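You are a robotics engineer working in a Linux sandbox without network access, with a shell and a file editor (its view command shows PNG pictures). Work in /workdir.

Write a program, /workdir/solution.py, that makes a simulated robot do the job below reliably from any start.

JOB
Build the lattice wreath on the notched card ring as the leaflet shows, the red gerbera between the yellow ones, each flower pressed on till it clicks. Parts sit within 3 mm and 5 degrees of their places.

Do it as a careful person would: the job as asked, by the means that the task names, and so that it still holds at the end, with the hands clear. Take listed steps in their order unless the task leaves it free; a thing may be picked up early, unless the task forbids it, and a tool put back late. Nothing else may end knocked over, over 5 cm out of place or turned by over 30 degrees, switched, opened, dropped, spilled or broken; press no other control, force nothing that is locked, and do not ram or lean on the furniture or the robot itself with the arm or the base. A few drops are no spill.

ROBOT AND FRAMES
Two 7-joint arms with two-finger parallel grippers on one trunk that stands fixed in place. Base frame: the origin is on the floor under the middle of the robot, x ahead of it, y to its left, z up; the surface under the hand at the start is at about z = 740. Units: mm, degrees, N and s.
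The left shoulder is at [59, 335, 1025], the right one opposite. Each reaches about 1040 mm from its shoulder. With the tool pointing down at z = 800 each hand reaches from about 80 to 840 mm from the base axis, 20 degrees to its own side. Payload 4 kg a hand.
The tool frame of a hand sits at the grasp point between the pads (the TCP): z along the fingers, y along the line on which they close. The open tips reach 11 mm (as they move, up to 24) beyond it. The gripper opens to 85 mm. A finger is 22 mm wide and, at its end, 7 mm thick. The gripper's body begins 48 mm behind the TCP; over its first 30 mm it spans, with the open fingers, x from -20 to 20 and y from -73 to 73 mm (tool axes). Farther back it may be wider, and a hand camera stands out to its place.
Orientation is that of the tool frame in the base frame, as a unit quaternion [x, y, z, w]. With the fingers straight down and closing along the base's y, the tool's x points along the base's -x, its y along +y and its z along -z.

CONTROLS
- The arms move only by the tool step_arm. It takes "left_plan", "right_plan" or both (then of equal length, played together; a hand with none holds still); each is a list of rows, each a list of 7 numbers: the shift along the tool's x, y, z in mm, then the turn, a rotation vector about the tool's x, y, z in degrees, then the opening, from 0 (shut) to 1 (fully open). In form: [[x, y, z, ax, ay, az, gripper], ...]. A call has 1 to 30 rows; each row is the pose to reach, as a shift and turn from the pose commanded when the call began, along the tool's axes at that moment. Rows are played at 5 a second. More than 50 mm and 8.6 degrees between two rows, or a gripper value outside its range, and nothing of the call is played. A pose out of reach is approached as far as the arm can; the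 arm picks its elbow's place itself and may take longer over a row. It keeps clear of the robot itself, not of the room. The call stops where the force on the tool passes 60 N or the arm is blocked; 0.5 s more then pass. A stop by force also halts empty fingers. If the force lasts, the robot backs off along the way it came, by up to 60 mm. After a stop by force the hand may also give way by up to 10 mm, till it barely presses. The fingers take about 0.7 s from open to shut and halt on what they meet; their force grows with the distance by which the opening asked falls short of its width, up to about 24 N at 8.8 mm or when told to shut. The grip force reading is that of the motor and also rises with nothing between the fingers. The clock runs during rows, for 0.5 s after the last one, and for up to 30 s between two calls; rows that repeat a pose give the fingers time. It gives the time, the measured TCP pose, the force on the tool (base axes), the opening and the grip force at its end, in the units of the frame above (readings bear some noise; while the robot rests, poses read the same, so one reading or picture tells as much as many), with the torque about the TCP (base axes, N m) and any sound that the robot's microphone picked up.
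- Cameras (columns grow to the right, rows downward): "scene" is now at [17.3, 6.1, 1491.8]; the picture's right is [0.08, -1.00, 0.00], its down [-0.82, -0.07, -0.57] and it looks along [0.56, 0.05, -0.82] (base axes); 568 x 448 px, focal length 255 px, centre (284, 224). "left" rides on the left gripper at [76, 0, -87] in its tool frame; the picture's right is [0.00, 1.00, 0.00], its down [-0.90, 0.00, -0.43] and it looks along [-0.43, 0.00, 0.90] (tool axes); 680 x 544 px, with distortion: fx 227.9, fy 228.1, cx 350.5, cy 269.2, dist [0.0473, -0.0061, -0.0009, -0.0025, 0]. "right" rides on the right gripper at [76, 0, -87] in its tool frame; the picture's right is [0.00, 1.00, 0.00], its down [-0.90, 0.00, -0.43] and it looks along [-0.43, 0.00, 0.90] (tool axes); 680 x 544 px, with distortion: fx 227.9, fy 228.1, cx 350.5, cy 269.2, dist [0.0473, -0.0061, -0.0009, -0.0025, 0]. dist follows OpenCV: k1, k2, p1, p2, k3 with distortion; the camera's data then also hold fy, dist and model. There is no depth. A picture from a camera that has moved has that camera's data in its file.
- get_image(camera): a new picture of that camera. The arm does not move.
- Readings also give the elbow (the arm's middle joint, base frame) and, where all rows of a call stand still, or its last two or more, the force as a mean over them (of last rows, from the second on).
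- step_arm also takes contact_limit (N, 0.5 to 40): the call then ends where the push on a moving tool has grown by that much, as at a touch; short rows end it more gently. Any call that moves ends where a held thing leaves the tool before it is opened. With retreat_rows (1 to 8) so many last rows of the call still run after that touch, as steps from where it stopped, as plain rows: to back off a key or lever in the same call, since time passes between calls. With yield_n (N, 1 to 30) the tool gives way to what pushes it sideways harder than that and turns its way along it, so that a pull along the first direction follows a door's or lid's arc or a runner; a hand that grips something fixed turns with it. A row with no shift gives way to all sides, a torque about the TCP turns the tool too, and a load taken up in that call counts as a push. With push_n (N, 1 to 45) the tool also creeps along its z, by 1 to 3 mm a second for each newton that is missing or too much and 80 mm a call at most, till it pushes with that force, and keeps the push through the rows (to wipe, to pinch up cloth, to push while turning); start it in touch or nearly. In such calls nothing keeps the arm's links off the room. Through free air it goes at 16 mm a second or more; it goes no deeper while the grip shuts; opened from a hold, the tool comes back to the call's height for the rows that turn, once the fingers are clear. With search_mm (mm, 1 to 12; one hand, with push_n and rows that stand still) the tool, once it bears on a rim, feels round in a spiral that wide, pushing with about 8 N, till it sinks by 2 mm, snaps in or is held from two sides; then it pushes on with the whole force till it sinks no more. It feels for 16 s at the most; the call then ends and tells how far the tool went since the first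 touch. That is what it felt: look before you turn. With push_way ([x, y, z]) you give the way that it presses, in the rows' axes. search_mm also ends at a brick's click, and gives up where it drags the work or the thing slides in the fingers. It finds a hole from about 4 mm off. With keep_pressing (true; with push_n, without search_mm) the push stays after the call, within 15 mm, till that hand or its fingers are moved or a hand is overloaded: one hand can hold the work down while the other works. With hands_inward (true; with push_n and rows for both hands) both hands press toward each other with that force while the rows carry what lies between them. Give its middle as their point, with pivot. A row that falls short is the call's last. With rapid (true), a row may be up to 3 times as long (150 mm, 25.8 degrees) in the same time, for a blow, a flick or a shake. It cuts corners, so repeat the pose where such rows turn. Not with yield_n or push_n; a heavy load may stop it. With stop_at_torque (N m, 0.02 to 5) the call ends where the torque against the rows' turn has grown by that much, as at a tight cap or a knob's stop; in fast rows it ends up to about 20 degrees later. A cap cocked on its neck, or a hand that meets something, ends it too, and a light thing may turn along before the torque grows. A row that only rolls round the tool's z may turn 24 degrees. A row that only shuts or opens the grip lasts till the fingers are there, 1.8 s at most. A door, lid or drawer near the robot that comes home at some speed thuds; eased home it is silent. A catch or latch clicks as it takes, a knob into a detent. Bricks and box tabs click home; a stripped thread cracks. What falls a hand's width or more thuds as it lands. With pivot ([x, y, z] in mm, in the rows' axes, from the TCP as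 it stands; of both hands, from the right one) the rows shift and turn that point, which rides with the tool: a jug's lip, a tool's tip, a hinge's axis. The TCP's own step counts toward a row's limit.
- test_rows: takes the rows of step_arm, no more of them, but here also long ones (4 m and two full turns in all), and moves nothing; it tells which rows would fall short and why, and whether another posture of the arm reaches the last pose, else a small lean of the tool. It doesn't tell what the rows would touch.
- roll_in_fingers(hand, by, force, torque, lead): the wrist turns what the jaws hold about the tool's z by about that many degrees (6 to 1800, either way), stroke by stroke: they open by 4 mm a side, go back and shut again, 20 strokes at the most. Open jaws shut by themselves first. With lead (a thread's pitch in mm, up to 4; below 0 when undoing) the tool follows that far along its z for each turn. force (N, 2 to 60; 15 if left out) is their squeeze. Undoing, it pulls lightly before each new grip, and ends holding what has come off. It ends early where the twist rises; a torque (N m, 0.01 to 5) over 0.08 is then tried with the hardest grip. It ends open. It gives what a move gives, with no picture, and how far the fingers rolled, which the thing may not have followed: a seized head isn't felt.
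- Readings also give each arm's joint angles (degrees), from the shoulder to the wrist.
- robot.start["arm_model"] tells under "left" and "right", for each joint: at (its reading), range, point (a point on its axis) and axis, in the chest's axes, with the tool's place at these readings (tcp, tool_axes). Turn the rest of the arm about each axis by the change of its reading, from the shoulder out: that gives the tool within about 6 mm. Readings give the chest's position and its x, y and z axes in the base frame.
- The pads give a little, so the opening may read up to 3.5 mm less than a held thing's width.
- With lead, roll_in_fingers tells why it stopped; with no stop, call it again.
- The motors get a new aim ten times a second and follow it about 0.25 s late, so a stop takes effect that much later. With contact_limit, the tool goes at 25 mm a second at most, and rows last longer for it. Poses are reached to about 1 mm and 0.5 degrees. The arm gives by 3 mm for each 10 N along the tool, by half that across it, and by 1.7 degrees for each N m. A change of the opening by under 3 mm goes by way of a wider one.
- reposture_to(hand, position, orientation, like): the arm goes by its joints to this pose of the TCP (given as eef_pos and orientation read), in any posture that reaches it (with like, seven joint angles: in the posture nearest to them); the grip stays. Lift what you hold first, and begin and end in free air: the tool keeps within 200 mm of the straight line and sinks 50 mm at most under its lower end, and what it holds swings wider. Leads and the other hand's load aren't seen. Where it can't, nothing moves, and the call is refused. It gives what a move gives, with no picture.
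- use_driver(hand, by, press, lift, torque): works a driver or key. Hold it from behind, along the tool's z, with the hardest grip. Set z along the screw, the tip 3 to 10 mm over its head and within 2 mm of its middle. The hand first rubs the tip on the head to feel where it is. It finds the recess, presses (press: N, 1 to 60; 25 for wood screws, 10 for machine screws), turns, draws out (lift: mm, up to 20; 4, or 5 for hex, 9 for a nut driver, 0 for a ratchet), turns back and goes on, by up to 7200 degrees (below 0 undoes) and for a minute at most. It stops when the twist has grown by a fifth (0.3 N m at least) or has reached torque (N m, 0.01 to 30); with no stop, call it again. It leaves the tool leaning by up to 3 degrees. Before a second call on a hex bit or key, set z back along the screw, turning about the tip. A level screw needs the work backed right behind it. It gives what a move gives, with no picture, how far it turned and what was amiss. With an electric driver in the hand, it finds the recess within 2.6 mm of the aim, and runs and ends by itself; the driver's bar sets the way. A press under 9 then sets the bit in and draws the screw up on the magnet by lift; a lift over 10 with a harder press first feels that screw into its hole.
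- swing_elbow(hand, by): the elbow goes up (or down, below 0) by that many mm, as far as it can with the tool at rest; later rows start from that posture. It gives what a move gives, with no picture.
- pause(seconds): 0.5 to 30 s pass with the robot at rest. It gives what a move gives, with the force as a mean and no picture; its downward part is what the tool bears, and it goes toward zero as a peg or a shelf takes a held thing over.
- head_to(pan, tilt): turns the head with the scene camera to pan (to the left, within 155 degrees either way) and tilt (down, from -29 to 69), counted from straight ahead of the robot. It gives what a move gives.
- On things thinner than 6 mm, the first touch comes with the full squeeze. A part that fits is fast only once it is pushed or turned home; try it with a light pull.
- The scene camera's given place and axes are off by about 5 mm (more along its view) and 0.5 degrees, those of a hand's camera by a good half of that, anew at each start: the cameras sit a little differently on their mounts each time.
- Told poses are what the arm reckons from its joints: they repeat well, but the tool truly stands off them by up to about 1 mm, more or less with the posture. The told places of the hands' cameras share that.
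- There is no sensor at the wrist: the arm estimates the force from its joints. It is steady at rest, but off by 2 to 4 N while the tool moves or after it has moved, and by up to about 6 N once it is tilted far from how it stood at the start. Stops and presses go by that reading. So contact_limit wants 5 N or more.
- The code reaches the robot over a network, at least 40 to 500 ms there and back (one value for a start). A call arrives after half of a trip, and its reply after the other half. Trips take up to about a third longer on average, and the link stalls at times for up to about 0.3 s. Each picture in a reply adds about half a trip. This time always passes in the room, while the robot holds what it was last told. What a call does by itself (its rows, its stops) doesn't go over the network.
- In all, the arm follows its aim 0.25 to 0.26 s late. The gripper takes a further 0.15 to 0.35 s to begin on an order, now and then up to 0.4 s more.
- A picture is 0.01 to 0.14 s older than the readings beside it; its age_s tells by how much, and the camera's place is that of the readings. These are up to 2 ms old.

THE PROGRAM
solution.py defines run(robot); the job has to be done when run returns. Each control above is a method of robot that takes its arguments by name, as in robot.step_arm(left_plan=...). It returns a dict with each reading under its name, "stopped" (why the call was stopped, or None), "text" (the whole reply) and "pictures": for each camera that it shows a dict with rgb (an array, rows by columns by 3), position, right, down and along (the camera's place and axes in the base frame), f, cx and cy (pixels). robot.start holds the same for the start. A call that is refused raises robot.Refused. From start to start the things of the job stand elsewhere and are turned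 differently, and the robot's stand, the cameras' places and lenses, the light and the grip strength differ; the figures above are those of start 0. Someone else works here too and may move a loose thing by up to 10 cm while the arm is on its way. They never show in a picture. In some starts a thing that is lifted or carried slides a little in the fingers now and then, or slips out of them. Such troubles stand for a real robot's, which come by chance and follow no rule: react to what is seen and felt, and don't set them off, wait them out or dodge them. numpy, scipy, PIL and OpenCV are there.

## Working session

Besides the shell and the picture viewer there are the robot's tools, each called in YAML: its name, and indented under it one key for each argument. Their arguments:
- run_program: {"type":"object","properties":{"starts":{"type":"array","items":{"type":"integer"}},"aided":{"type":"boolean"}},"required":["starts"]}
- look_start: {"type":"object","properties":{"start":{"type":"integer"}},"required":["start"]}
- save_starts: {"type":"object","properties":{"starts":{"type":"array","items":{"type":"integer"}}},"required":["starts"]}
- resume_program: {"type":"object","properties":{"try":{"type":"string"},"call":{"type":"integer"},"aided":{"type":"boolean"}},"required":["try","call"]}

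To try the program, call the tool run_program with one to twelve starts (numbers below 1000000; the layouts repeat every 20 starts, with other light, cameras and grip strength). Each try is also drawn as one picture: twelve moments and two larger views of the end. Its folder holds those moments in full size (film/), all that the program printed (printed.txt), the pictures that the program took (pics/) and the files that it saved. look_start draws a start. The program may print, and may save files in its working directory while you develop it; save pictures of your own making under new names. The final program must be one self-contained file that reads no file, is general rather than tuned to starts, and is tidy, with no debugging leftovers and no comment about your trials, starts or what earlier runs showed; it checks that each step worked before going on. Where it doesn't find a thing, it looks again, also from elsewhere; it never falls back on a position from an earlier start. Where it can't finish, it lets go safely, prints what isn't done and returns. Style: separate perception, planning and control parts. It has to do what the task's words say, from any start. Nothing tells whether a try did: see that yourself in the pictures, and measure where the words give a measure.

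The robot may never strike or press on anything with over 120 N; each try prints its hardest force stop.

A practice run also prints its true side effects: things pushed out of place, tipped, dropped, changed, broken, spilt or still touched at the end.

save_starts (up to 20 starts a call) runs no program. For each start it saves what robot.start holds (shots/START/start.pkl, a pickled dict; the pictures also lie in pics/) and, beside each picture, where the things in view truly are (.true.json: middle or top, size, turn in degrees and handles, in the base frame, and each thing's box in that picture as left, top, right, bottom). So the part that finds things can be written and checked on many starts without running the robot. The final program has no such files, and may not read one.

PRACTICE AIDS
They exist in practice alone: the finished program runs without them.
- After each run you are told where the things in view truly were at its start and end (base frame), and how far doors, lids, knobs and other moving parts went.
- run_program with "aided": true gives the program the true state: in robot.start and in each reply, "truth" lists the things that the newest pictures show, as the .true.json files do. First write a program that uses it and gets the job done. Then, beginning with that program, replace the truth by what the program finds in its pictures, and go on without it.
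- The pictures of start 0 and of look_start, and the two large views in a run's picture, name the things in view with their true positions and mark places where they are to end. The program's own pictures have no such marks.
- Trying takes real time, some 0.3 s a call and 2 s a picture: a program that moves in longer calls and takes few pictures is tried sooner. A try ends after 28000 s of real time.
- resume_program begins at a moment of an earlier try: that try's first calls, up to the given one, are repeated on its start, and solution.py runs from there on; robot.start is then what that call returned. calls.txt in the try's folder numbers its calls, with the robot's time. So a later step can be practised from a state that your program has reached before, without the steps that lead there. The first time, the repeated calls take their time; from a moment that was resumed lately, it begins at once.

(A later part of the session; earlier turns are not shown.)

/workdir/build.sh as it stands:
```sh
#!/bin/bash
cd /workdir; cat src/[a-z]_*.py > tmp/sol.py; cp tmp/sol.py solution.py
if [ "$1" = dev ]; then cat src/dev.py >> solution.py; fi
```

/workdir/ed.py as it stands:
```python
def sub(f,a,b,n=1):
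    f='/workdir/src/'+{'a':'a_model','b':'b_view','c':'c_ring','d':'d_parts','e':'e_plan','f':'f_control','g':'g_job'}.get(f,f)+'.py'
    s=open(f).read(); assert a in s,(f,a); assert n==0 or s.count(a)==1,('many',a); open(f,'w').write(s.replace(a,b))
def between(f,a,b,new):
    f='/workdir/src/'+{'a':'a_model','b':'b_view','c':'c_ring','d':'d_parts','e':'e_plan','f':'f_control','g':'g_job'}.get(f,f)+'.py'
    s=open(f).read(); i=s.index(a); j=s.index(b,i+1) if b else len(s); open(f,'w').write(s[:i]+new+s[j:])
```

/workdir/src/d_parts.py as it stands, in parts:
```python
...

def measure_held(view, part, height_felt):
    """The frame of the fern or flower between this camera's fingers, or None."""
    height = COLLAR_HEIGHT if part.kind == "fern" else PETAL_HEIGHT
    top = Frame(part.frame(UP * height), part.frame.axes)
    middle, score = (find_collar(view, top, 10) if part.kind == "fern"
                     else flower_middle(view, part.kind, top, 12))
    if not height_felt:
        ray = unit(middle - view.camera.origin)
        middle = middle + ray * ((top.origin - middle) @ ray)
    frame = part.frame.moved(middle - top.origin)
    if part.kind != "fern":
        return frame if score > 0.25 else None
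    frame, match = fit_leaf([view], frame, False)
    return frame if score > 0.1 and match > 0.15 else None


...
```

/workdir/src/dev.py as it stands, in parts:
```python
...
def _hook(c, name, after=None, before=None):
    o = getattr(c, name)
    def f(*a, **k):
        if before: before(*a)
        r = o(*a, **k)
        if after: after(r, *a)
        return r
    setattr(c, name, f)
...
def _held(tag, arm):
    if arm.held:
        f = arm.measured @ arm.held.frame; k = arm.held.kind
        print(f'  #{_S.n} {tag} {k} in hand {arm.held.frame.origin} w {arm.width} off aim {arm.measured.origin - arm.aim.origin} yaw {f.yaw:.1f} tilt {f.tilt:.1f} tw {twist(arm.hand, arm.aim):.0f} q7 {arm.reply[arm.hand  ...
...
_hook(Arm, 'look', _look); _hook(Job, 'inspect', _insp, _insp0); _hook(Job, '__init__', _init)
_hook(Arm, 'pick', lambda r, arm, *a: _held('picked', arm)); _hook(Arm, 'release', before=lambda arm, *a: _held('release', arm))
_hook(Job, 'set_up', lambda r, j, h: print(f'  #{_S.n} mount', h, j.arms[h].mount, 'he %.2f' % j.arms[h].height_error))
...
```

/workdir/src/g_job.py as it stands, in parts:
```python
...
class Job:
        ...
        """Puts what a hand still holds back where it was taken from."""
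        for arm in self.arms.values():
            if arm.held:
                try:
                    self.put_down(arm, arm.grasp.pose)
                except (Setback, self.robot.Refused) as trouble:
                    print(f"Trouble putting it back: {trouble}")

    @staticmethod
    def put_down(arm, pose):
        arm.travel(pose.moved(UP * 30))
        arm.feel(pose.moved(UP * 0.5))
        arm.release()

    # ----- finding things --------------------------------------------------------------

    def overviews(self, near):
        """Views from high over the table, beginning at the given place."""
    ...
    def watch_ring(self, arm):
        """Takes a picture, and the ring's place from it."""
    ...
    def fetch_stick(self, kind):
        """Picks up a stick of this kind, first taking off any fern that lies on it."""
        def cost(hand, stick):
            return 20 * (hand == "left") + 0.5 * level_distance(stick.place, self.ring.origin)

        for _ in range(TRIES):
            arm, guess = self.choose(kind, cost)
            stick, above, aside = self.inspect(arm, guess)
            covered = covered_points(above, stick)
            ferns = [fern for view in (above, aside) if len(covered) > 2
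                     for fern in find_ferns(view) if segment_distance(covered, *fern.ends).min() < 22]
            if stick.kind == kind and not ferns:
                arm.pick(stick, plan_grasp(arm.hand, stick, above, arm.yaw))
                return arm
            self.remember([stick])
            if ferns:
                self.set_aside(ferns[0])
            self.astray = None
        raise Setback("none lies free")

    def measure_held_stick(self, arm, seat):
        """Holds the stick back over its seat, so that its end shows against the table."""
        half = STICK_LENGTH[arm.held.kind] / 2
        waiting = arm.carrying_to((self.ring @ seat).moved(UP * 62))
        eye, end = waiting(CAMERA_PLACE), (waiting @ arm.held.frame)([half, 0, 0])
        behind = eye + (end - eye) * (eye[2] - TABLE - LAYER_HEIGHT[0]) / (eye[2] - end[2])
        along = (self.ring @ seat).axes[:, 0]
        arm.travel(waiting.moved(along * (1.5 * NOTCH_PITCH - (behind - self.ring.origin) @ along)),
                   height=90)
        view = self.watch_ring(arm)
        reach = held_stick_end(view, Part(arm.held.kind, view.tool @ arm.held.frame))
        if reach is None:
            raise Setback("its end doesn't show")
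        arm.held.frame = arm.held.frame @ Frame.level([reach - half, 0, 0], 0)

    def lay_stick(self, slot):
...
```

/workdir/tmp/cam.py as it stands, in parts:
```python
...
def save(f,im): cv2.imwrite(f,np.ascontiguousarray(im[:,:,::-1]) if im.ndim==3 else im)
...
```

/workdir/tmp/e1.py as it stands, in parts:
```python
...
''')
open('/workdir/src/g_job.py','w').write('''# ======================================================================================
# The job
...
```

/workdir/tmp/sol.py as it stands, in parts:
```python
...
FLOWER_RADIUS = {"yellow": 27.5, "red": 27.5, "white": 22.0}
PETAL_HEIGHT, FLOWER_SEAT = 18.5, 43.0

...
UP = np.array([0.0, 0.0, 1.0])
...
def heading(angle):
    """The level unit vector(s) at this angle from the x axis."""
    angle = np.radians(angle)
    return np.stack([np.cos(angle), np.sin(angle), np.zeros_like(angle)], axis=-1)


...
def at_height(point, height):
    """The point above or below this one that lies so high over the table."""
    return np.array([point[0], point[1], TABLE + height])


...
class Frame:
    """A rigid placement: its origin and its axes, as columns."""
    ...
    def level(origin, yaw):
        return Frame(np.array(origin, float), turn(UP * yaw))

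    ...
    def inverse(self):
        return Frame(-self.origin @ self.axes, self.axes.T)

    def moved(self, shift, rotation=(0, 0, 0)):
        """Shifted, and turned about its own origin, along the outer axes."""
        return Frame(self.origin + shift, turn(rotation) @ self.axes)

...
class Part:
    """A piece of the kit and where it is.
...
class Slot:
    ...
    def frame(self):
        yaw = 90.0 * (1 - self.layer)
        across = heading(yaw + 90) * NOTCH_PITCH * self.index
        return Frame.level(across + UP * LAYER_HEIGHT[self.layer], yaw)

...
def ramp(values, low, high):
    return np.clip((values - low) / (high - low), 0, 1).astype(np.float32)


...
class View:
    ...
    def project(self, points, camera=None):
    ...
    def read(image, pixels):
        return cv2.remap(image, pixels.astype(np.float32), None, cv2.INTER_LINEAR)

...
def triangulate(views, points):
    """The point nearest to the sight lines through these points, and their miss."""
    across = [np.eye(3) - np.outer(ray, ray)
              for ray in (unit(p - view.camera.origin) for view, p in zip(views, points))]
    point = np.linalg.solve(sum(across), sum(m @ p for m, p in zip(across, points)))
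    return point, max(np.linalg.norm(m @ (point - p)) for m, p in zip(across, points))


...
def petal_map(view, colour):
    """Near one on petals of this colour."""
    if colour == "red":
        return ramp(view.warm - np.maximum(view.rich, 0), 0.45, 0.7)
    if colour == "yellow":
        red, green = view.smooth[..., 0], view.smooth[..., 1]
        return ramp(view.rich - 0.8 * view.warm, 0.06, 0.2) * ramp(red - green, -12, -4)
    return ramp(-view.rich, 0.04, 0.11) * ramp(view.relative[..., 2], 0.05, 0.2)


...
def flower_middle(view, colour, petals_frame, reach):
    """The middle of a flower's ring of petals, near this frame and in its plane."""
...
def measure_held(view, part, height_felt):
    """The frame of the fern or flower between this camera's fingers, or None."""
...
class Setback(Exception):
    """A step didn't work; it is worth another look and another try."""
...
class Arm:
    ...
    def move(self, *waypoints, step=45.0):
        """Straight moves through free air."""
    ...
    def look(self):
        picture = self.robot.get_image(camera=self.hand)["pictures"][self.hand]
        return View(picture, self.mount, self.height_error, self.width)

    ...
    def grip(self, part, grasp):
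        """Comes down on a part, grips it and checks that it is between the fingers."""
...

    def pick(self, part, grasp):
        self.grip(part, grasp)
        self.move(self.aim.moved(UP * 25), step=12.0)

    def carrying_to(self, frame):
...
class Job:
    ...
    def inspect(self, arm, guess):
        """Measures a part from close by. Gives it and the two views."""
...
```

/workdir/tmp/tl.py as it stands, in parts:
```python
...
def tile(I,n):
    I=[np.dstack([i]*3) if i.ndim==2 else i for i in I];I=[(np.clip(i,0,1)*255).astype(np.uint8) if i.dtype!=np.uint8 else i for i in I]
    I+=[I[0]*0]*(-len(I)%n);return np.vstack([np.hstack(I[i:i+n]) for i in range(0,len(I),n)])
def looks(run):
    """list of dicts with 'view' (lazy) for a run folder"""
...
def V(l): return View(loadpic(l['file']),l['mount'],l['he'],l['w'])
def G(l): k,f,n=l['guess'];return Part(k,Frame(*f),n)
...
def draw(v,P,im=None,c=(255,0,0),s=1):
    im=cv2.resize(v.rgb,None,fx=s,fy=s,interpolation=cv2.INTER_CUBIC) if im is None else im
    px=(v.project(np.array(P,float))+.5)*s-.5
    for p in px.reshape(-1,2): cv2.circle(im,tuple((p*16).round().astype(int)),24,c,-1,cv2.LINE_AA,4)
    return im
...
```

```bash
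cd /workdir/tmp && cat > t5.py <<'E'
from tl import *
run=sys.argv[1];L=looks(run);I=[]
for n in map(int,sys.argv[2:]):
    l=L[n];v=V(l)
    if l['held']:
        k,f=l['held'];h=Frame(*f);p=Part(k,v.tool@h);f2=measure_held(v,p,True)
    else:
        g=G(l);k=g.kind;p=g;m,s=flower_middle(v,k,Frame.level(at_height(g.place,PETAL_HEIGHT),0),18);f2=Frame.level(m-UP*PETAL_HEIGHT,0)
    c=heading(np.arange(0,360,15.))*FLOWER_RADIUS[k]+UP*PETAL_HEIGHT
    im=draw(v,p.frame(c),None,(0,0,255),3)
    if f2: im=draw(v,f2(c),im,(255,0,0),3)
    x,y=(v.project(p.frame(UP*18))*3).astype(int);x=np.clip(x,240,680*3-240);y=np.clip(y,200,544*3-200)
    pm=cv2.resize(petal_map(v,k),None,fx=3,fy=3)
    I+=[im[y-200:y+200,x-240:x+240],pm[y-200:y+200,x-240:x+240]]
save('o.png',tile(I,4))
E
python3 -c "
from tl import *
L=looks('009_start0')
for n,l in L.items():
    if 370<n<425: print(n,l['where'],bool(l['held']))
import inspect,cam;print(inspect.getsource(cam.save))
"
```

```text
371 ['add_flower', 'candidates', 'overviews'] False
373 ['<module>', 'add_flower', 'inspect'] False
375 ['<module>', 'add_flower', 'inspect'] False
381 ['<module>', 'add_flower', 'watch_ring'] True
389 ['add_flower', 'candidates', 'overviews'] False
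391 ['<module>', 'add_flower', 'inspect'] False
393 ['<module>', 'add_flower', 'inspect'] False
399 ['<module>', 'add_flower', 'watch_ring'] True
407 ['add_flower', 'candidates', 'overviews'] False
409 ['<module>', 'add_flower', 'inspect'] False
411 ['<module>', 'add_flower', 'inspect'] False
417 ['<module>', 'add_flower', 'watch_ring'] True
def save(f,im): cv2.imwrite(f,np.ascontiguousarray(im[:,:,::-1]) if im.ndim==3 else im)
```

```bash
cd /workdir/tmp && python3 t5.py 009_start0 373 375 381 391 393 399
```

```text
(no output)
```

View /workdir/tmp/o.png

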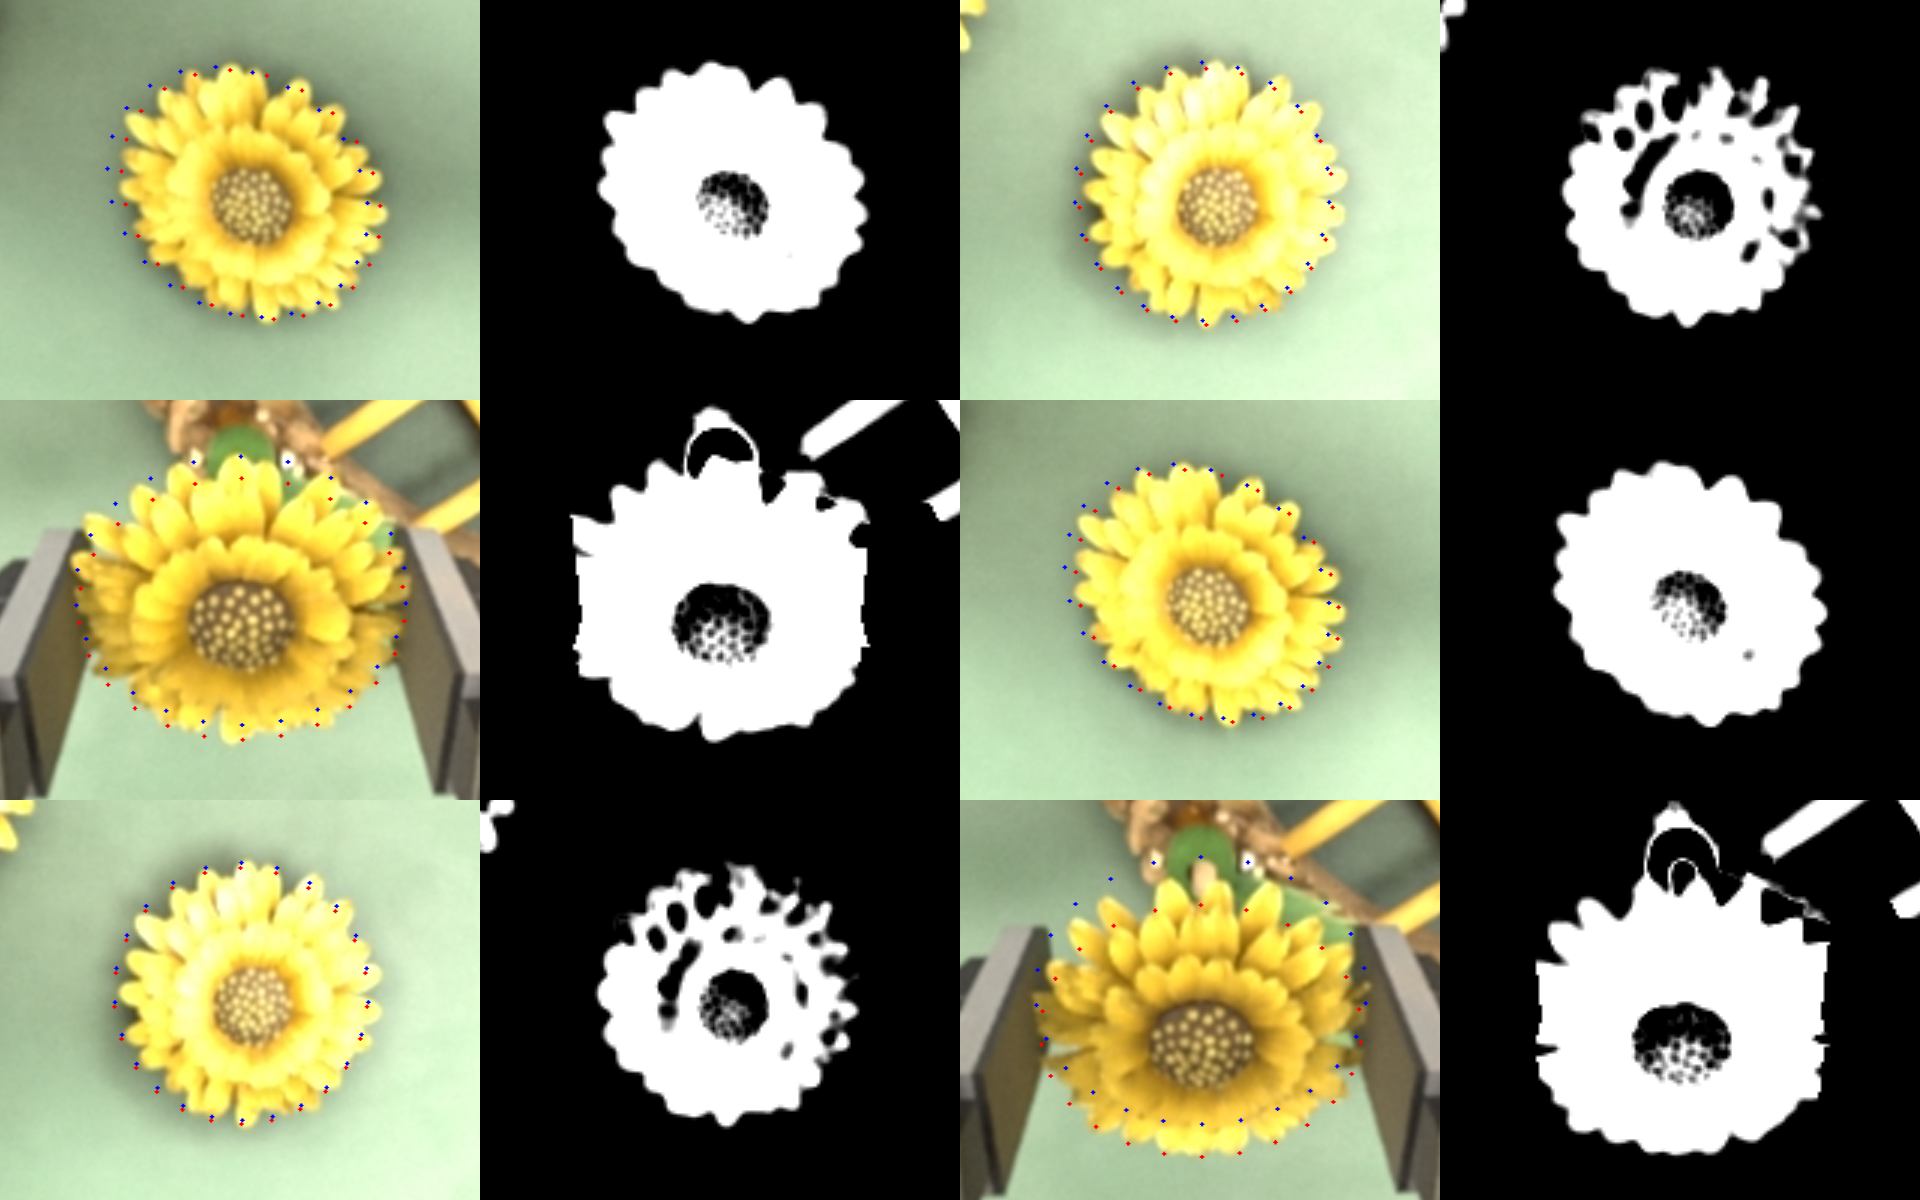

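```bash
cd /workdir && python3 - <<'E'
import sys; sys.path.insert(0,'/workdir')
from ed import *
sub('d','''        return ramp(view.rich - 0.8 * view.warm, 0.06, 0.2) * ramp(red - green, -12, -4)
''','''        washed_out = ramp(view.straw, 0.4, 0.6) * ramp(green, 240, 250)
        return (np.maximum(ramp(view.rich - 0.8 * view.warm, 0.06, 0.2), washed_out)
                * ramp(red - green, -12, -4))
''')
E
./build.sh dev; cd tmp; python3 t5.py 009_start0 373 375 381 391 393 399
cat > t6.py <<'E'
from tl import *
for run in sys.argv[1:]:
  L=looks(run);ns=list(L)
  for a,b,c in zip(ns,ns[1:],ns[2:]):
    if L[a]['where'][-1]==L[b]['where'][-1]=='inspect' and (L[a]['guess'][1][0]==L[b]['guess'][1][0]).all() and G(L[a]).family=='flower':
        g=G(L[b]);above,aside=V(L[b]),V(L[a])
        petals = Frame.level(at_height(g.place, PETAL_HEIGHT), 0)
        (first, score), (second, other) = (flower_middle(view, g.kind, petals, 18) for view in (above, aside))
        m,miss=triangulate([above,aside],[first,second])
        s=''
        if L[c]['held']:
            v=V(L[c]);h=Frame(*L[c]['held'][1]);s=h.origin
        print(b,g.kind,m-UP*740,round(miss,2),round(score,2),round(other,2),s)
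E
python3 t6.py 009_start0 009_start19
```

```text
375 yellow [390.02 366.95  16.75] 0.05 0.74 0.68 [ 0.02  0.   28.01]
393 yellow [392.56 367.67  16.47] 0.17 0.74 0.68 [-0.44 -0.   27.87]
411 yellow [391.34 369.85  16.07] 0.1 0.74 0.67 [-0.38 -0.   28.01]
429 yellow [392.32 372.77  16.93] 0.04 0.73 0.67 [ 0.35  0.   28.11]
447 yellow [395.16 373.86  17.16] 0.28 0.73 0.69 [ 0.42  0.   27.79]
465 yellow [396.45 376.23  16.45] 0.12 0.74 0.68 [-0.13 -0.   28.43]
483 yellow [397.47 378.97  16.27] 0.08 0.74 0.68 [ 0.41 -0.   27.95]
333 yellow [366.6  258.05  18.66] 0.2 0.72 0.7 [-0.13  0.   27.5 ]
347 red [483.1  287.06  17.91] 0.29 0.77 0.76 [-0.15  0.   28.12]
361 yellow [563.18 159.45  17.98] 0.18 0.73 0.7 [ 0.1  0.  28. ]
383 white [322.29 113.23  19.49] 0.06 0.76 0.76 [ 0.07 -0.   29.52]
397 white [705.27  15.6   19.78] 0.23 0.68 0.65 [-0.13  0.   30.56]
```

```bash
cd /workdir && python3 - <<'E'
import sys; sys.path.insert(0,'/workdir')
from ed import *
sub('a','PETAL_HEIGHT, FLOWER_SEAT = 18.5','PETAL_HEIGHT, FLOWER_SEAT = 18.0')
sub('f','''    def pick(self, part, grasp):
        self.grip(part, grasp)
        self.move(self.aim.moved(UP * 25), step=12.0)
''','''    def lift(self):
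        self.move(self.aim.moved(UP * 25), step=12.0)
''')
sub('g','''    @staticmethod
    def put_down(arm, pose):''','''    def pick_up(self, arm, part, grasp):
        arm.grip(part, grasp)
        if part.family in ("fern", "flower"):
            self.locate_held(arm, arm.look(), height_known=True)
        arm.lift()

    @staticmethod
    def locate_held(arm, view, height_known):
        frame = measure_held(view, Part(arm.held.kind, view.tool @ arm.held.frame), height_known)
        if not frame:
            raise Setback("it doesn't show between the fingers")
        arm.held.frame = view.tool.inverse() @ frame

    @staticmethod
    def put_down(arm, pose):''')
sub('g','''            view = self.watch_ring(arm)
            frame = measure_held(view, Part(arm.held.kind, view.tool @ arm.held.frame), height_felt)
            if not frame:
                raise Setback("it doesn't show between the fingers")
            arm.held.frame = view.tool.inverse() @ frame
''','''            self.locate_held(arm, self.watch_ring(arm), height_felt)
''')
import re
p='src/g_job.py';s=open(p).read();s=s.replace('arm.pick(','self.pick_up(arm, ');open(p,'w').write(s)
p='src/d_parts.py';s=open(p).read();s=s.replace('height_felt','height_known');open(p,'w').write(s)
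sub('dev',"_hook(Arm, 'pick', lambda r, arm, *a: _held('picked', arm));","_hook(Arm, 'lift', lambda r, arm, *a: _held('picked', arm)); _hook(Arm, 'feel', before=lambda arm, *a: _held('lower', arm));")
E
grep -n "pick" src/*.py | head -20; ./build.sh dev
```

```text
src/dev.py:4:import pickle as _pk, traceback as _tb, sys as _sys
src/dev.py:48:_hook(Arm, 'lift', lambda r, arm, *a: _held('picked', arm)); _hook(Arm, 'feel', before=lambda arm, *a: _held('lower', arm)); _hook(Arm, 'release', before=lambda arm, *a: _held('release', arm))
src/explib.py:1:import numpy as np, cv2, pickle, time
src/explib.py:28:        pickle.dump(dict(pic=p,truth=r.get('truth')),open(name+'.pkl','wb'))
src/g_job.py:76:    def pick_up(self, arm, part, grasp):
src/g_job.py:231:                self.pick_up(arm, stick, plan_grasp(arm.hand, stick, above, arm.yaw))
src/g_job.py:297:        self.pick_up(arm, Part("plait", plait), plan_plait_grasp(arm.hand, plait, self.ring, overview))
src/g_job.py:370:        self.pick_up(arm, fern, plan_grasp(hand, fern, above))
src/g_job.py:391:        self.pick_up(arm, fern, grasp)
src/g_job.py:421:        self.pick_up(arm, flower, plan_grasp(arm.hand, flower, above, arm.yaw))
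```

run_program:
  starts: [0,3,8,2,14,9,12,5]
  aided: true

```text
start 0: the program ran to its end; ended at 663 s after 428 calls; force stops 0; side effects: none; picture: runs/010_start0/film.png
truly, at the start (base frame, mm): notched card ring middle [397.0, 50.0, 766.0], turned -90.0 degrees; long lattice stick middle [365.0, -127.0, 757.0], turned 1.0 degrees; long lattice stick middle [366.0, -154.0, 757.0], turned 1.0 degrees; long lattice stick middle [367.0, -181.0, 757.0], turned 1.0 degrees; short lattice stick middle [369.0, -289.0, 757.0], turned 1.0 degrees; short lattice stick middle [635.0, -183.0, 743.0], turned 111.0 degrees; long lattice stick middle [367.0, -208.0, 757.0], turned 1.0 degrees; long lattice stick middle [368.0, -235.0, 757.0], turned 1.0 degrees; long lattice stick middle [368.0, -262.0, 757.0], turned 1.0 degrees; short lattice stick middle [370.0, -343.0, 757.0], turned 1.0 degrees; short lattice stick middle [441.0, -473.0, 743.0], turned 166.0 degrees; bronze plait middle [405.0, 377.0, 747.0], turned -89.0 degrees; fern sprig middle [601.0, 145.0, 744.0], turned 90.0 degrees; fern sprig middle [669.0, -1.0, 744.0], turned -87.0 degrees; fern sprig middle [597.0, -142.0, 749.0], turned -169.0 degrees; fern sprig middle [637.0, -280.0, 744.0], turned 153.0 degrees
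truly, at the end (base frame, mm): notched card ring middle [404.0, 45.0, 766.0], turned -90.0 degrees; long lattice stick middle [404.0, 45.0, 748.0], turned 90.0 degrees; long lattice stick middle [442.0, 45.0, 748.0], turned 90.0 degrees; long lattice stick middle [366.0, 44.0, 748.0], turned 90.0 degrees; short lattice stick middle [480.0, 45.0, 748.0], turned 90.0 degrees; short lattice stick middle [328.0, 44.0, 748.0], turned 90.0 degrees; long lattice stick middle [405.0, 45.0, 755.0], turned 0.0 degrees; long lattice stick middle [405.0, 7.0, 755.0], turned 0.0 degrees; long lattice stick middle [404.0, 83.0, 755.0], turned 0.0 degrees; short lattice stick middle [404.0, -31.0, 755.0], turned 0.0 degrees; short lattice stick middle [403.0, 121.0, 755.0], turned -180.0 degrees; bronze plait middle [405.0, 45.0, 767.0], turned -90.0 degrees; fern sprig middle [276.0, 58.0, 778.0], turned -106.0 degrees; fern sprig middle [391.0, 174.0, 778.0], turned 17.0 degrees; fern sprig middle [531.0, 73.0, 778.0], turned 93.0 degrees; fern sprig middle [378.0, -81.0, 778.0], turned 178.0 degrees

start 3: the program ran to its end; ended at 570 s after 396 calls; force stops 0; side effects: none; picture: runs/010_start3/film.png
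truly, at the start (base frame, mm): notched card ring middle [486.0, -2.0, 766.0], turned -89.0 degrees; long lattice stick middle [466.0, -184.0, 757.0], turned 1.0 degrees; long lattice stick middle [467.0, -211.0, 757.0], turned 1.0 degrees; long lattice stick middle [467.0, -238.0, 757.0], turned 1.0 degrees; short lattice stick middle [470.0, -346.0, 757.0], turned 1.0 degrees; short lattice stick middle [529.0, -511.0, 743.0], turned 9.0 degrees; long lattice stick middle [468.0, -265.0, 757.0], turned 1.0 degrees; long lattice stick middle [469.0, -292.0, 757.0], turned 1.0 degrees; long lattice stick middle [469.0, -319.0, 757.0], turned 1.0 degrees; short lattice stick middle [706.0, -378.0, 743.0], turned -90.0 degrees; short lattice stick middle [472.0, -427.0, 757.0], turned 1.0 degrees; bronze plait middle [487.0, 345.0, 747.0], turned -87.0 degrees; fern sprig middle [704.0, 138.0, 744.0], turned -86.0 degrees; fern sprig middle [700.0, -19.0, 744.0], turned -94.0 degrees; fern sprig middle [708.0, -159.0, 744.0], turned -120.0 degrees; fern sprig middle [741.0, -339.0, 748.0], turned 32.0 degrees
truly, at the end (base frame, mm): notched card ring middle [489.0, -2.0, 766.0], turned -88.0 degrees; long lattice stick middle [489.0, -1.0, 748.0], turned 92.0 degrees; long lattice stick middle [527.0, 0.0, 748.0], turned 92.0 degrees; long lattice stick middle [451.0, -2.0, 748.0], turned 92.0 degrees; short lattice stick middle [565.0, 1.0, 748.0], turned 92.0 degrees; short lattice stick middle [486.0, 74.0, 755.0], turned 2.0 degrees; long lattice stick middle [490.0, -1.0, 755.0], turned 2.0 degrees; long lattice stick middle [491.0, -40.0, 755.0], turned 2.0 degrees; long lattice stick middle [487.0, 36.0, 755.0], turned 2.0 degrees; short lattice stick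 middle [491.0, -77.0, 755.0], turned -178.0 degrees; short lattice stick middle [413.0, -4.0, 748.0], turned 92.0 degrees; bronze plait middle [490.0, -1.0, 767.0], turned -88.0 degrees; fern sprig middle [359.0, 7.0, 778.0], turned -105.0 degrees; fern sprig middle [466.0, -129.0, 778.0], turned -180.0 degrees; fern sprig middle [613.0, 30.0, 778.0], turned 95.0 degrees; fern sprig middle [471.0, 127.0, 778.0], turned 19.0 degrees

start 8: the program ran to its end; ended at 691 s after 459 calls; force stops 0; side effects: none; picture: runs/010_start8/film.png
truly, at the start (base frame, mm): notched card ring middle [427.0, 84.0, 766.0], turned -89.0 degrees; long lattice stick middle [427.0, -114.0, 757.0], turned 1.0 degrees; long lattice stick middle [428.0, -141.0, 757.0], turned 1.0 degrees; long lattice stick middle [428.0, -168.0, 757.0], turned 1.0 degrees; short lattice stick middle [657.0, -226.0, 746.0], turned -95.0 degrees; short lattice stick middle [431.0, -303.0, 757.0], turned 1.0 degrees; long lattice stick middle [429.0, -195.0, 757.0], turned 1.0 degrees; long lattice stick middle [429.0, -222.0, 757.0], turned 1.0 degrees; long lattice stick middle [430.0, -249.0, 757.0], turned 1.0 degrees; short lattice stick middle [432.0, -330.0, 757.0], turned 1.0 degrees; short lattice stick middle [449.0, -454.0, 746.0], turned 62.0 degrees; bronze plait middle [436.0, 448.0, 747.0], turned -94.0 degrees; fern sprig middle [679.0, 86.0, 744.0], turned -86.0 degrees; fern sprig middle [674.0, -223.0, 751.0], turned -25.0 degrees; fern sprig middle [673.0, -121.0, 745.0], turned 13.0 degrees; fern sprig middle [434.0, -455.0, 752.0], turned -160.0 degrees
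truly, at the end (base frame, mm): notched card ring middle [427.0, 85.0, 766.0], turned -88.0 degrees; long lattice stick middle [428.0, 85.0, 755.0], turned 2.0 degrees; long lattice stick middle [427.0, 123.0, 755.0], turned 2.0 degrees; long lattice stick middle [428.0, 47.0, 755.0], turned 2.0 degrees; short lattice stick middle [657.0, -226.0, 746.0], turned -95.0 degrees; short lattice stick middle [502.0, 88.0, 748.0], turned 92.0 degrees; long lattice stick middle [427.0, 86.0, 748.0], turned 92.0 degrees; long lattice stick middle [464.0, 87.0, 748.0], turned 92.0 degrees; long lattice stick middle [389.0, 85.0, 748.0], turned 92.0 degrees; short lattice stick middle [351.0, 84.0, 748.0], turned 92.0 degrees; short lattice stick middle [429.0, 10.0, 755.0], turned 2.0 degrees; bronze plait middle [436.0, 448.0, 747.0], turned -94.0 degrees; fern sprig middle [679.0, 86.0, 744.0], turned -86.0 degrees; fern sprig middle [674.0, -223.0, 751.0], turned -25.0 degrees; fern sprig middle [673.0, -121.0, 745.0], turned 13.0 degrees; fern sprig middle [510.0, -513.0, 744.0], turned -91.0 degrees

start 2: the program ran to its end; ended at 752 s after 473 calls; force stops 0; side effects: none; picture: runs/010_start2/film.png
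truly, at the start (base frame, mm): notched card ring middle [497.0, 100.0, 766.0], turned -90.0 degrees; long lattice stick middle [479.0, -86.0, 757.0], turned 0.0 degrees; long lattice stick middle [479.0, -113.0, 757.0], turned 0.0 degrees; long lattice stick middle [478.0, -140.0, 757.0], turned 0.0 degrees; short lattice stick middle [478.0, -248.0, 757.0], turned 0.0 degrees; short lattice stick middle [478.0, -275.0, 757.0], turned 0.0 degrees; long lattice stick middle [478.0, -167.0, 757.0], turned 0.0 degrees; long lattice stick middle [478.0, -194.0, 757.0], turned 0.0 degrees; long lattice stick middle [478.0, -221.0, 757.0], turned 0.0 degrees; short lattice stick middle [442.0, -412.0, 743.0], turned -7.0 degrees; short lattice stick middle [815.0, -236.0, 747.0], turned -163.0 degrees; bronze plait middle [484.0, 438.0, 747.0], turned -89.0 degrees; fern sprig middle [689.0, 219.0, 744.0], turned 100.0 degrees; fern sprig middle [718.0, 26.0, 744.0], turned 110.0 degrees; fern sprig middle [701.0, -113.0, 744.0], turned -160.0 degrees; fern sprig middle [753.0, -256.0, 744.0], turned 175.0 degrees
truly, at the end (base frame, mm): notched card ring middle [495.0, 98.0, 766.0], turned -90.0 degrees; long lattice stick middle [495.0, 98.0, 748.0], turned 90.0 degrees; long lattice stick middle [533.0, 97.0, 748.0], turned -90.0 degrees; long lattice stick middle [457.0, 98.0, 748.0], turned 90.0 degrees; short lattice stick middle [571.0, 97.0, 748.0], turned -90.0 degrees; short lattice stick middle [419.0, 98.0, 748.0], turned 90.0 degrees; long lattice stick middle [495.0, 97.0, 755.0], turned 0.0 degrees; long lattice stick middle [495.0, 59.0, 755.0], turned 0.0 degrees; long lattice stick middle [495.0, 135.0, 755.0], turned 0.0 degrees; short lattice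 stick middle [494.0, 22.0, 755.0], turned 0.0 degrees; short lattice stick middle [495.0, 174.0, 755.0], turned 179.0 degrees; bronze plait middle [494.0, 97.0, 767.0], turned -90.0 degrees; fern sprig middle [621.0, 124.0, 778.0], turned 93.0 degrees; fern sprig middle [366.0, 111.0, 778.0], turned -107.0 degrees; fern sprig middle [482.0, 226.0, 778.0], turned 16.0 degrees; fern sprig middle [753.0, -258.0, 744.0], turned 173.0 degrees

start 14: the program ran to its end; ended at 1020 s after 622 calls; force stops 0; side effects: none; picture: runs/010_start14/film.png
truly, at the start (base frame, mm): notched card ring middle [382.0, 146.0, 766.0], turned -89.0 degrees; long lattice stick middle [376.0, -38.0, 757.0], turned 4.0 degrees; long lattice stick middle [378.0, -65.0, 757.0], turned 4.0 degrees; long lattice stick middle [380.0, -92.0, 757.0], turned 4.0 degrees; short lattice stick middle [387.0, -199.0, 757.0], turned 4.0 degrees; short lattice stick middle [636.0, -139.0, 743.0], turned 106.0 degrees; long lattice stick middle [381.0, -119.0, 757.0], turned 4.0 degrees; long lattice stick middle [383.0, -146.0, 757.0], turned 4.0 degrees; long lattice stick middle [385.0, -172.0, 757.0], turned 4.0 degrees; short lattice stick middle [390.0, -253.0, 757.0], turned 4.0 degrees; short lattice stick middle [344.0, -377.0, 743.0], turned -161.0 degrees; bronze plait middle [401.0, 482.0, 747.0], turned -89.0 degrees; fern sprig middle [667.0, 302.0, 744.0], turned 87.0 degrees; fern sprig middle [601.0, 86.0, 744.0], turned -72.0 degrees; fern sprig middle [638.0, -59.0, 749.0], turned -16.0 degrees; fern sprig middle [557.0, -290.0, 744.0], turned -86.0 degrees
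truly, at the end (base frame, mm): notched card ring middle [386.0, 137.0, 766.0], turned -89.0 degrees; long lattice stick middle [424.0, 138.0, 748.0], turned 91.0 degrees; long lattice stick middle [348.0, 136.0, 748.0], turned 91.0 degrees; long lattice stick middle [386.0, 138.0, 748.0], turned 91.0 degrees; short lattice stick middle [462.0, 139.0, 748.0], turned 91.0 degrees; short lattice stick middle [388.0, 61.0, 755.0], turned -179.0 degrees; long lattice stick middle [386.0, 175.0, 755.0], turned 1.0 degrees; long lattice stick middle [388.0, 99.0, 755.0], turned 1.0 degrees; long lattice stick middle [387.0, 137.0, 755.0], turned 1.0 degrees; short lattice stick middle [310.0, 135.0, 748.0], turned 91.0 degrees; short lattice stick middle [383.0, 213.0, 755.0], turned 1.0 degrees; bronze plait middle [386.0, 137.0, 767.0], turned -89.0 degrees; fern sprig middle [256.0, 147.0, 778.0], turned -105.0 degrees; fern sprig middle [513.0, 167.0, 778.0], turned 93.0 degrees; fern sprig middle [362.0, 10.0, 778.0], turned 179.0 degrees; fern sprig middle [370.0, 266.0, 778.0], turned 18.0 degrees

start 9: the program ran to its end; ended at 677 s after 399 calls; force stops 0; side effects: none; picture: runs/010_start9/film.png
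truly, at the start (base frame, mm): notched card ring middle [383.0, 35.0, 766.0], turned -86.0 degrees; long lattice stick middle [370.0, -174.0, 757.0], turned -1.0 degrees; long lattice stick middle [369.0, -201.0, 757.0], turned -1.0 degrees; long lattice stick middle [369.0, -228.0, 757.0], turned -1.0 degrees; short lattice stick middle [629.0, -238.0, 743.0], turned 167.0 degrees; short lattice stick middle [506.0, -521.0, 743.0], turned 19.0 degrees; long lattice stick middle [368.0, -255.0, 757.0], turned -1.0 degrees; long lattice stick middle [367.0, -282.0, 757.0], turned -1.0 degrees; long lattice stick middle [367.0, -309.0, 757.0], turned -1.0 degrees; short lattice stick middle [365.0, -390.0, 757.0], turned -1.0 degrees; short lattice stick middle [364.0, -417.0, 757.0], turned -1.0 degrees; bronze plait middle [400.0, 380.0, 747.0], turned -89.0 degrees; fern sprig middle [654.0, 89.0, 744.0], turned -107.0 degrees; fern sprig middle [640.0, -40.0, 744.0], turned 46.0 degrees; fern sprig middle [626.0, -156.0, 744.0], turned -3.0 degrees; fern sprig middle [609.0, -385.0, 744.0], turned 98.0 degrees
truly, at the end (base frame, mm): notched card ring middle [379.0, 34.0, 766.0], turned -84.0 degrees; long lattice stick middle [379.0, 33.0, 748.0], turned 96.0 degrees; long lattice stick middle [416.0, 38.0, 748.0], turned 96.0 degrees; long lattice stick middle [374.0, 72.0, 755.0], turned 6.0 degrees; short lattice stick middle [454.0, 41.0, 748.0], turned -84.0 degrees; short lattice stick middle [370.0, 110.0, 755.0], turned 6.0 degrees; long lattice stick middle [341.0, 29.0, 748.0], turned 96.0 degrees; long lattice stick middle [378.0, 34.0, 755.0], turned 6.0 degrees; long lattice stick middle [382.0, -4.0, 755.0], turned 6.0 degrees; short lattice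 stick middle [303.0, 26.0, 748.0], turned 96.0 degrees; short lattice stick middle [386.0, -41.0, 755.0], turned 6.0 degrees; bronze plait middle [379.0, 33.0, 767.0], turned -84.0 degrees; fern sprig middle [249.0, 34.0, 778.0], turned -100.0 degrees; fern sprig middle [365.0, -95.0, 778.0], turned -175.0 degrees; fern sprig middle [351.0, 161.0, 778.0], turned 22.0 degrees; fern sprig middle [501.0, 74.0, 778.0], turned 98.0 degrees

start 12: the program ran to its end; ended at 942 s after 558 calls; force stops 0; side effects: none; picture: runs/010_start12/film.png
truly, at the start (base frame, mm): notched card ring middle [537.0, 44.0, 766.0], turned -89.0 degrees; long lattice stick middle [517.0, -143.0, 757.0], turned -1.0 degrees; long lattice stick middle [516.0, -170.0, 757.0], turned -1.0 degrees; long lattice stick middle [516.0, -197.0, 757.0], turned -1.0 degrees; short lattice stick middle [513.0, -305.0, 757.0], turned -1.0 degrees; short lattice stick middle [513.0, -332.0, 757.0], turned -1.0 degrees; long lattice stick middle [515.0, -224.0, 757.0], turned -1.0 degrees; long lattice stick middle [514.0, -251.0, 757.0], turned -1.0 degrees; long lattice stick middle [514.0, -278.0, 757.0], turned -1.0 degrees; short lattice stick middle [777.0, -225.0, 743.0], turned 49.0 degrees; short lattice stick middle [536.0, -471.0, 746.0], turned -77.0 degrees; bronze plait middle [553.0, 389.0, 747.0], turned -94.0 degrees; fern sprig middle [745.0, 171.0, 744.0], turned 91.0 degrees; fern sprig middle [728.0, 21.0, 744.0], turned -82.0 degrees; fern sprig middle [769.0, -195.0, 744.0], turned 32.0 degrees; fern sprig middle [717.0, -366.0, 744.0], turned 163.0 degrees
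truly, at the end (base frame, mm): notched card ring middle [532.0, 38.0, 766.0], turned -87.0 degrees; long lattice stick middle [532.0, 39.0, 748.0], turned 93.0 degrees; long lattice stick middle [570.0, 40.0, 748.0], turned -87.0 degrees; long lattice stick middle [494.0, 36.0, 748.0], turned 93.0 degrees; short lattice stick middle [608.0, 42.0, 748.0], turned -87.0 degrees; short lattice stick middle [456.0, 33.0, 748.0], turned 93.0 degrees; long lattice stick middle [533.0, 38.0, 755.0], turned 3.0 degrees; long lattice stick middle [535.0, 0.0, 755.0], turned 3.0 degrees; long lattice stick middle [530.0, 76.0, 755.0], turned 3.0 degrees; short lattice stick middle [527.0, 114.0, 755.0], turned -177.0 degrees; short lattice stick middle [536.0, -38.0, 755.0], turned -177.0 degrees; bronze plait middle [532.0, 37.0, 767.0], turned -87.0 degrees; fern sprig middle [656.0, 72.0, 778.0], turned 96.0 degrees; fern sprig middle [402.0, 44.0, 778.0], turned -103.0 degrees; fern sprig middle [512.0, 165.0, 778.0], turned 19.0 degrees; fern sprig middle [512.0, -91.0, 778.0], turned -178.0 degrees

start 5: the program ran to its end; ended at 851 s after 512 calls; force stops 0; side effects: none; picture: runs/010_start5/film.png
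truly, at the start (base frame, mm): notched card ring middle [434.0, 18.0, 766.0], turned -92.0 degrees; long lattice stick middle [441.0, -176.0, 757.0], turned -8.0 degrees; long lattice stick middle [437.0, -203.0, 757.0], turned -8.0 degrees; long lattice stick middle [433.0, -229.0, 757.0], turned -8.0 degrees; short lattice stick middle [419.0, -336.0, 757.0], turned -8.0 degrees; short lattice stick middle [415.0, -363.0, 757.0], turned -8.0 degrees; long lattice stick middle [430.0, -256.0, 757.0], turned -8.0 degrees; long lattice stick middle [426.0, -283.0, 757.0], turned -8.0 degrees; long lattice stick middle [423.0, -310.0, 757.0], turned -8.0 degrees; short lattice stick middle [649.0, -356.0, 747.0], turned 99.0 degrees; short lattice stick middle [383.0, -486.0, 746.0], turned 38.0 degrees; bronze plait middle [460.0, 378.0, 747.0], turned -91.0 degrees; fern sprig middle [653.0, 189.0, 744.0], turned -95.0 degrees; fern sprig middle [630.0, 8.0, 744.0], turned -84.0 degrees; fern sprig middle [735.0, -264.0, 744.0], turned -77.0 degrees; fern sprig middle [636.0, -343.0, 744.0], turned 177.0 degrees
truly, at the end (base frame, mm): notched card ring middle [429.0, 18.0, 766.0], turned -92.0 degrees; long lattice stick middle [440.0, -174.0, 757.0], turned -7.0 degrees; long lattice stick middle [429.0, 18.0, 748.0], turned 88.0 degrees; long lattice stick middle [467.0, 17.0, 748.0], turned 88.0 degrees; short lattice stick middle [505.0, 16.0, 748.0], turned 88.0 degrees; short lattice stick middle [353.0, 20.0, 748.0], turned 88.0 degrees; long lattice stick middle [391.0, 20.0, 748.0], turned 88.0 degrees; long lattice stick middle [428.0, 18.0, 755.0], turned -2.0 degrees; long lattice stick middle [427.0, -20.0, 755.0], turned -2.0 degrees; short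 lattice stick middle [649.0, -356.0, 747.0], turned 99.0 degrees; short lattice stick middle [384.0, -485.0, 746.0], turned 39.0 degrees; bronze plait middle [460.0, 378.0, 747.0], turned -91.0 degrees; fern sprig middle [653.0, 189.0, 744.0], turned -95.0 degrees; fern sprig middle [630.0, 8.0, 744.0], turned -84.0 degrees; fern sprig middle [735.0, -264.0, 744.0], turned -77.0 degrees; fern sprig middle [636.0, -343.0, 744.0], turned 177.0 degrees
```

```bash
cd /workdir; cat > sm.sh <<'E'
#!/bin/bash
# troubles of each start of a run
for d in /workdir/runs/$1_start*; do echo "== $(basename $d)"; grep -E "^(Trouble|Stopped|The wreath|Traceback|Not |[A-Za-z]*Error)|thud" $d/printed.txt | cut -c1-150 | uniq -c; done
E
chmod +x sm.sh; ./sm.sh 010
```

```text
== 010_start0
      1 Trouble with a short stick: the fingers closed to 0 mm, not 16
      1 Trouble with a fern: it isn't where it was seen
      1 The wreath is built.
== 010_start12
      1   #249 step_arm stopped in row 8 (right hand): the held thing left the tool; the commanded pose is now the measured one thud [([658.5, -115.7, 847.1],
      1 Trouble with a fern: it slipped out of the fingers
      1 Trouble with a fern: it isn't where it was seen
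      1 Trouble with a fern: the fingers closed to 0 mm, not 16
      5 Trouble with a yellow flower: it isn't where it was seen
      8 Trouble with a white flower: it isn't where it was seen
      1 The wreath is built.
== 010_start14
     12 Trouble with a long stick: it isn't where it was seen
      1 Trouble with a short stick: the fingers closed to 0 mm, not 7
      1 Trouble with a fern: the fingers closed to 0 mm, not 16
      1 Trouble with a fern: something is under the fingers
      2 Trouble with a fern: it isn't where it was seen
      4 Trouble with a white flower: it isn't where it was seen
      1 Trouble with a white flower: it doesn't show between the fingers
      2 Trouble with a white flower: it isn't where it was seen
      1 Trouble with a white flower: it doesn't show between the fingers
      1 Trouble with a white flower: it isn't where it was seen
      1 Trouble with a white flower: it doesn't show between the fingers
      2 Trouble with a white flower: it isn't where it was seen
      1 Stopped, as a white flower failed 8 times. Not in place: 1 flowers.
== 010_start2
      1 Trouble with a fern: the fingers closed to 0 mm, not 16
      1 Trouble with a fern: it doesn't go onto its peg
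      2 Trouble with a fern: it doesn't show between the fingers
      3 Trouble with a fern: it isn't where it was seen
      2 Trouble with a fern: it doesn't show between the fingers
      3 Trouble with a fern: it isn't where it was seen
      1 Stopped, as a fern failed 8 times. Not in place: 1 ferns, 5 flowers.
== 010_start3
      1 The wreath is built.
== 010_start5
      8 Trouble with a long stick: none is to be seen
      1 Stopped, as a long stick failed 8 times. Not in place: 3 sticks, 1 plait, 4 ferns, 5 flowers.
== 010_start8
      2 Trouble with a short stick: it isn't where it was seen
      1 Trouble with a long stick: none is to be seen
      8 Trouble with a short stick: it isn't where it was seen
      1 Trouble with a short stick: none is to be seen
      3 Trouble with a short stick: it isn't where it was seen
      1 Stopped, as a short stick failed 8 times. Not in place: 1 sticks, 1 plait, 4 ferns, 5 flowers.
== 010_start9
      1 Trouble with a fern: the fingers closed to 0 mm, not 16
      1 Trouble with a fern: it isn't where it was seen
      1 The wreath is built.
```

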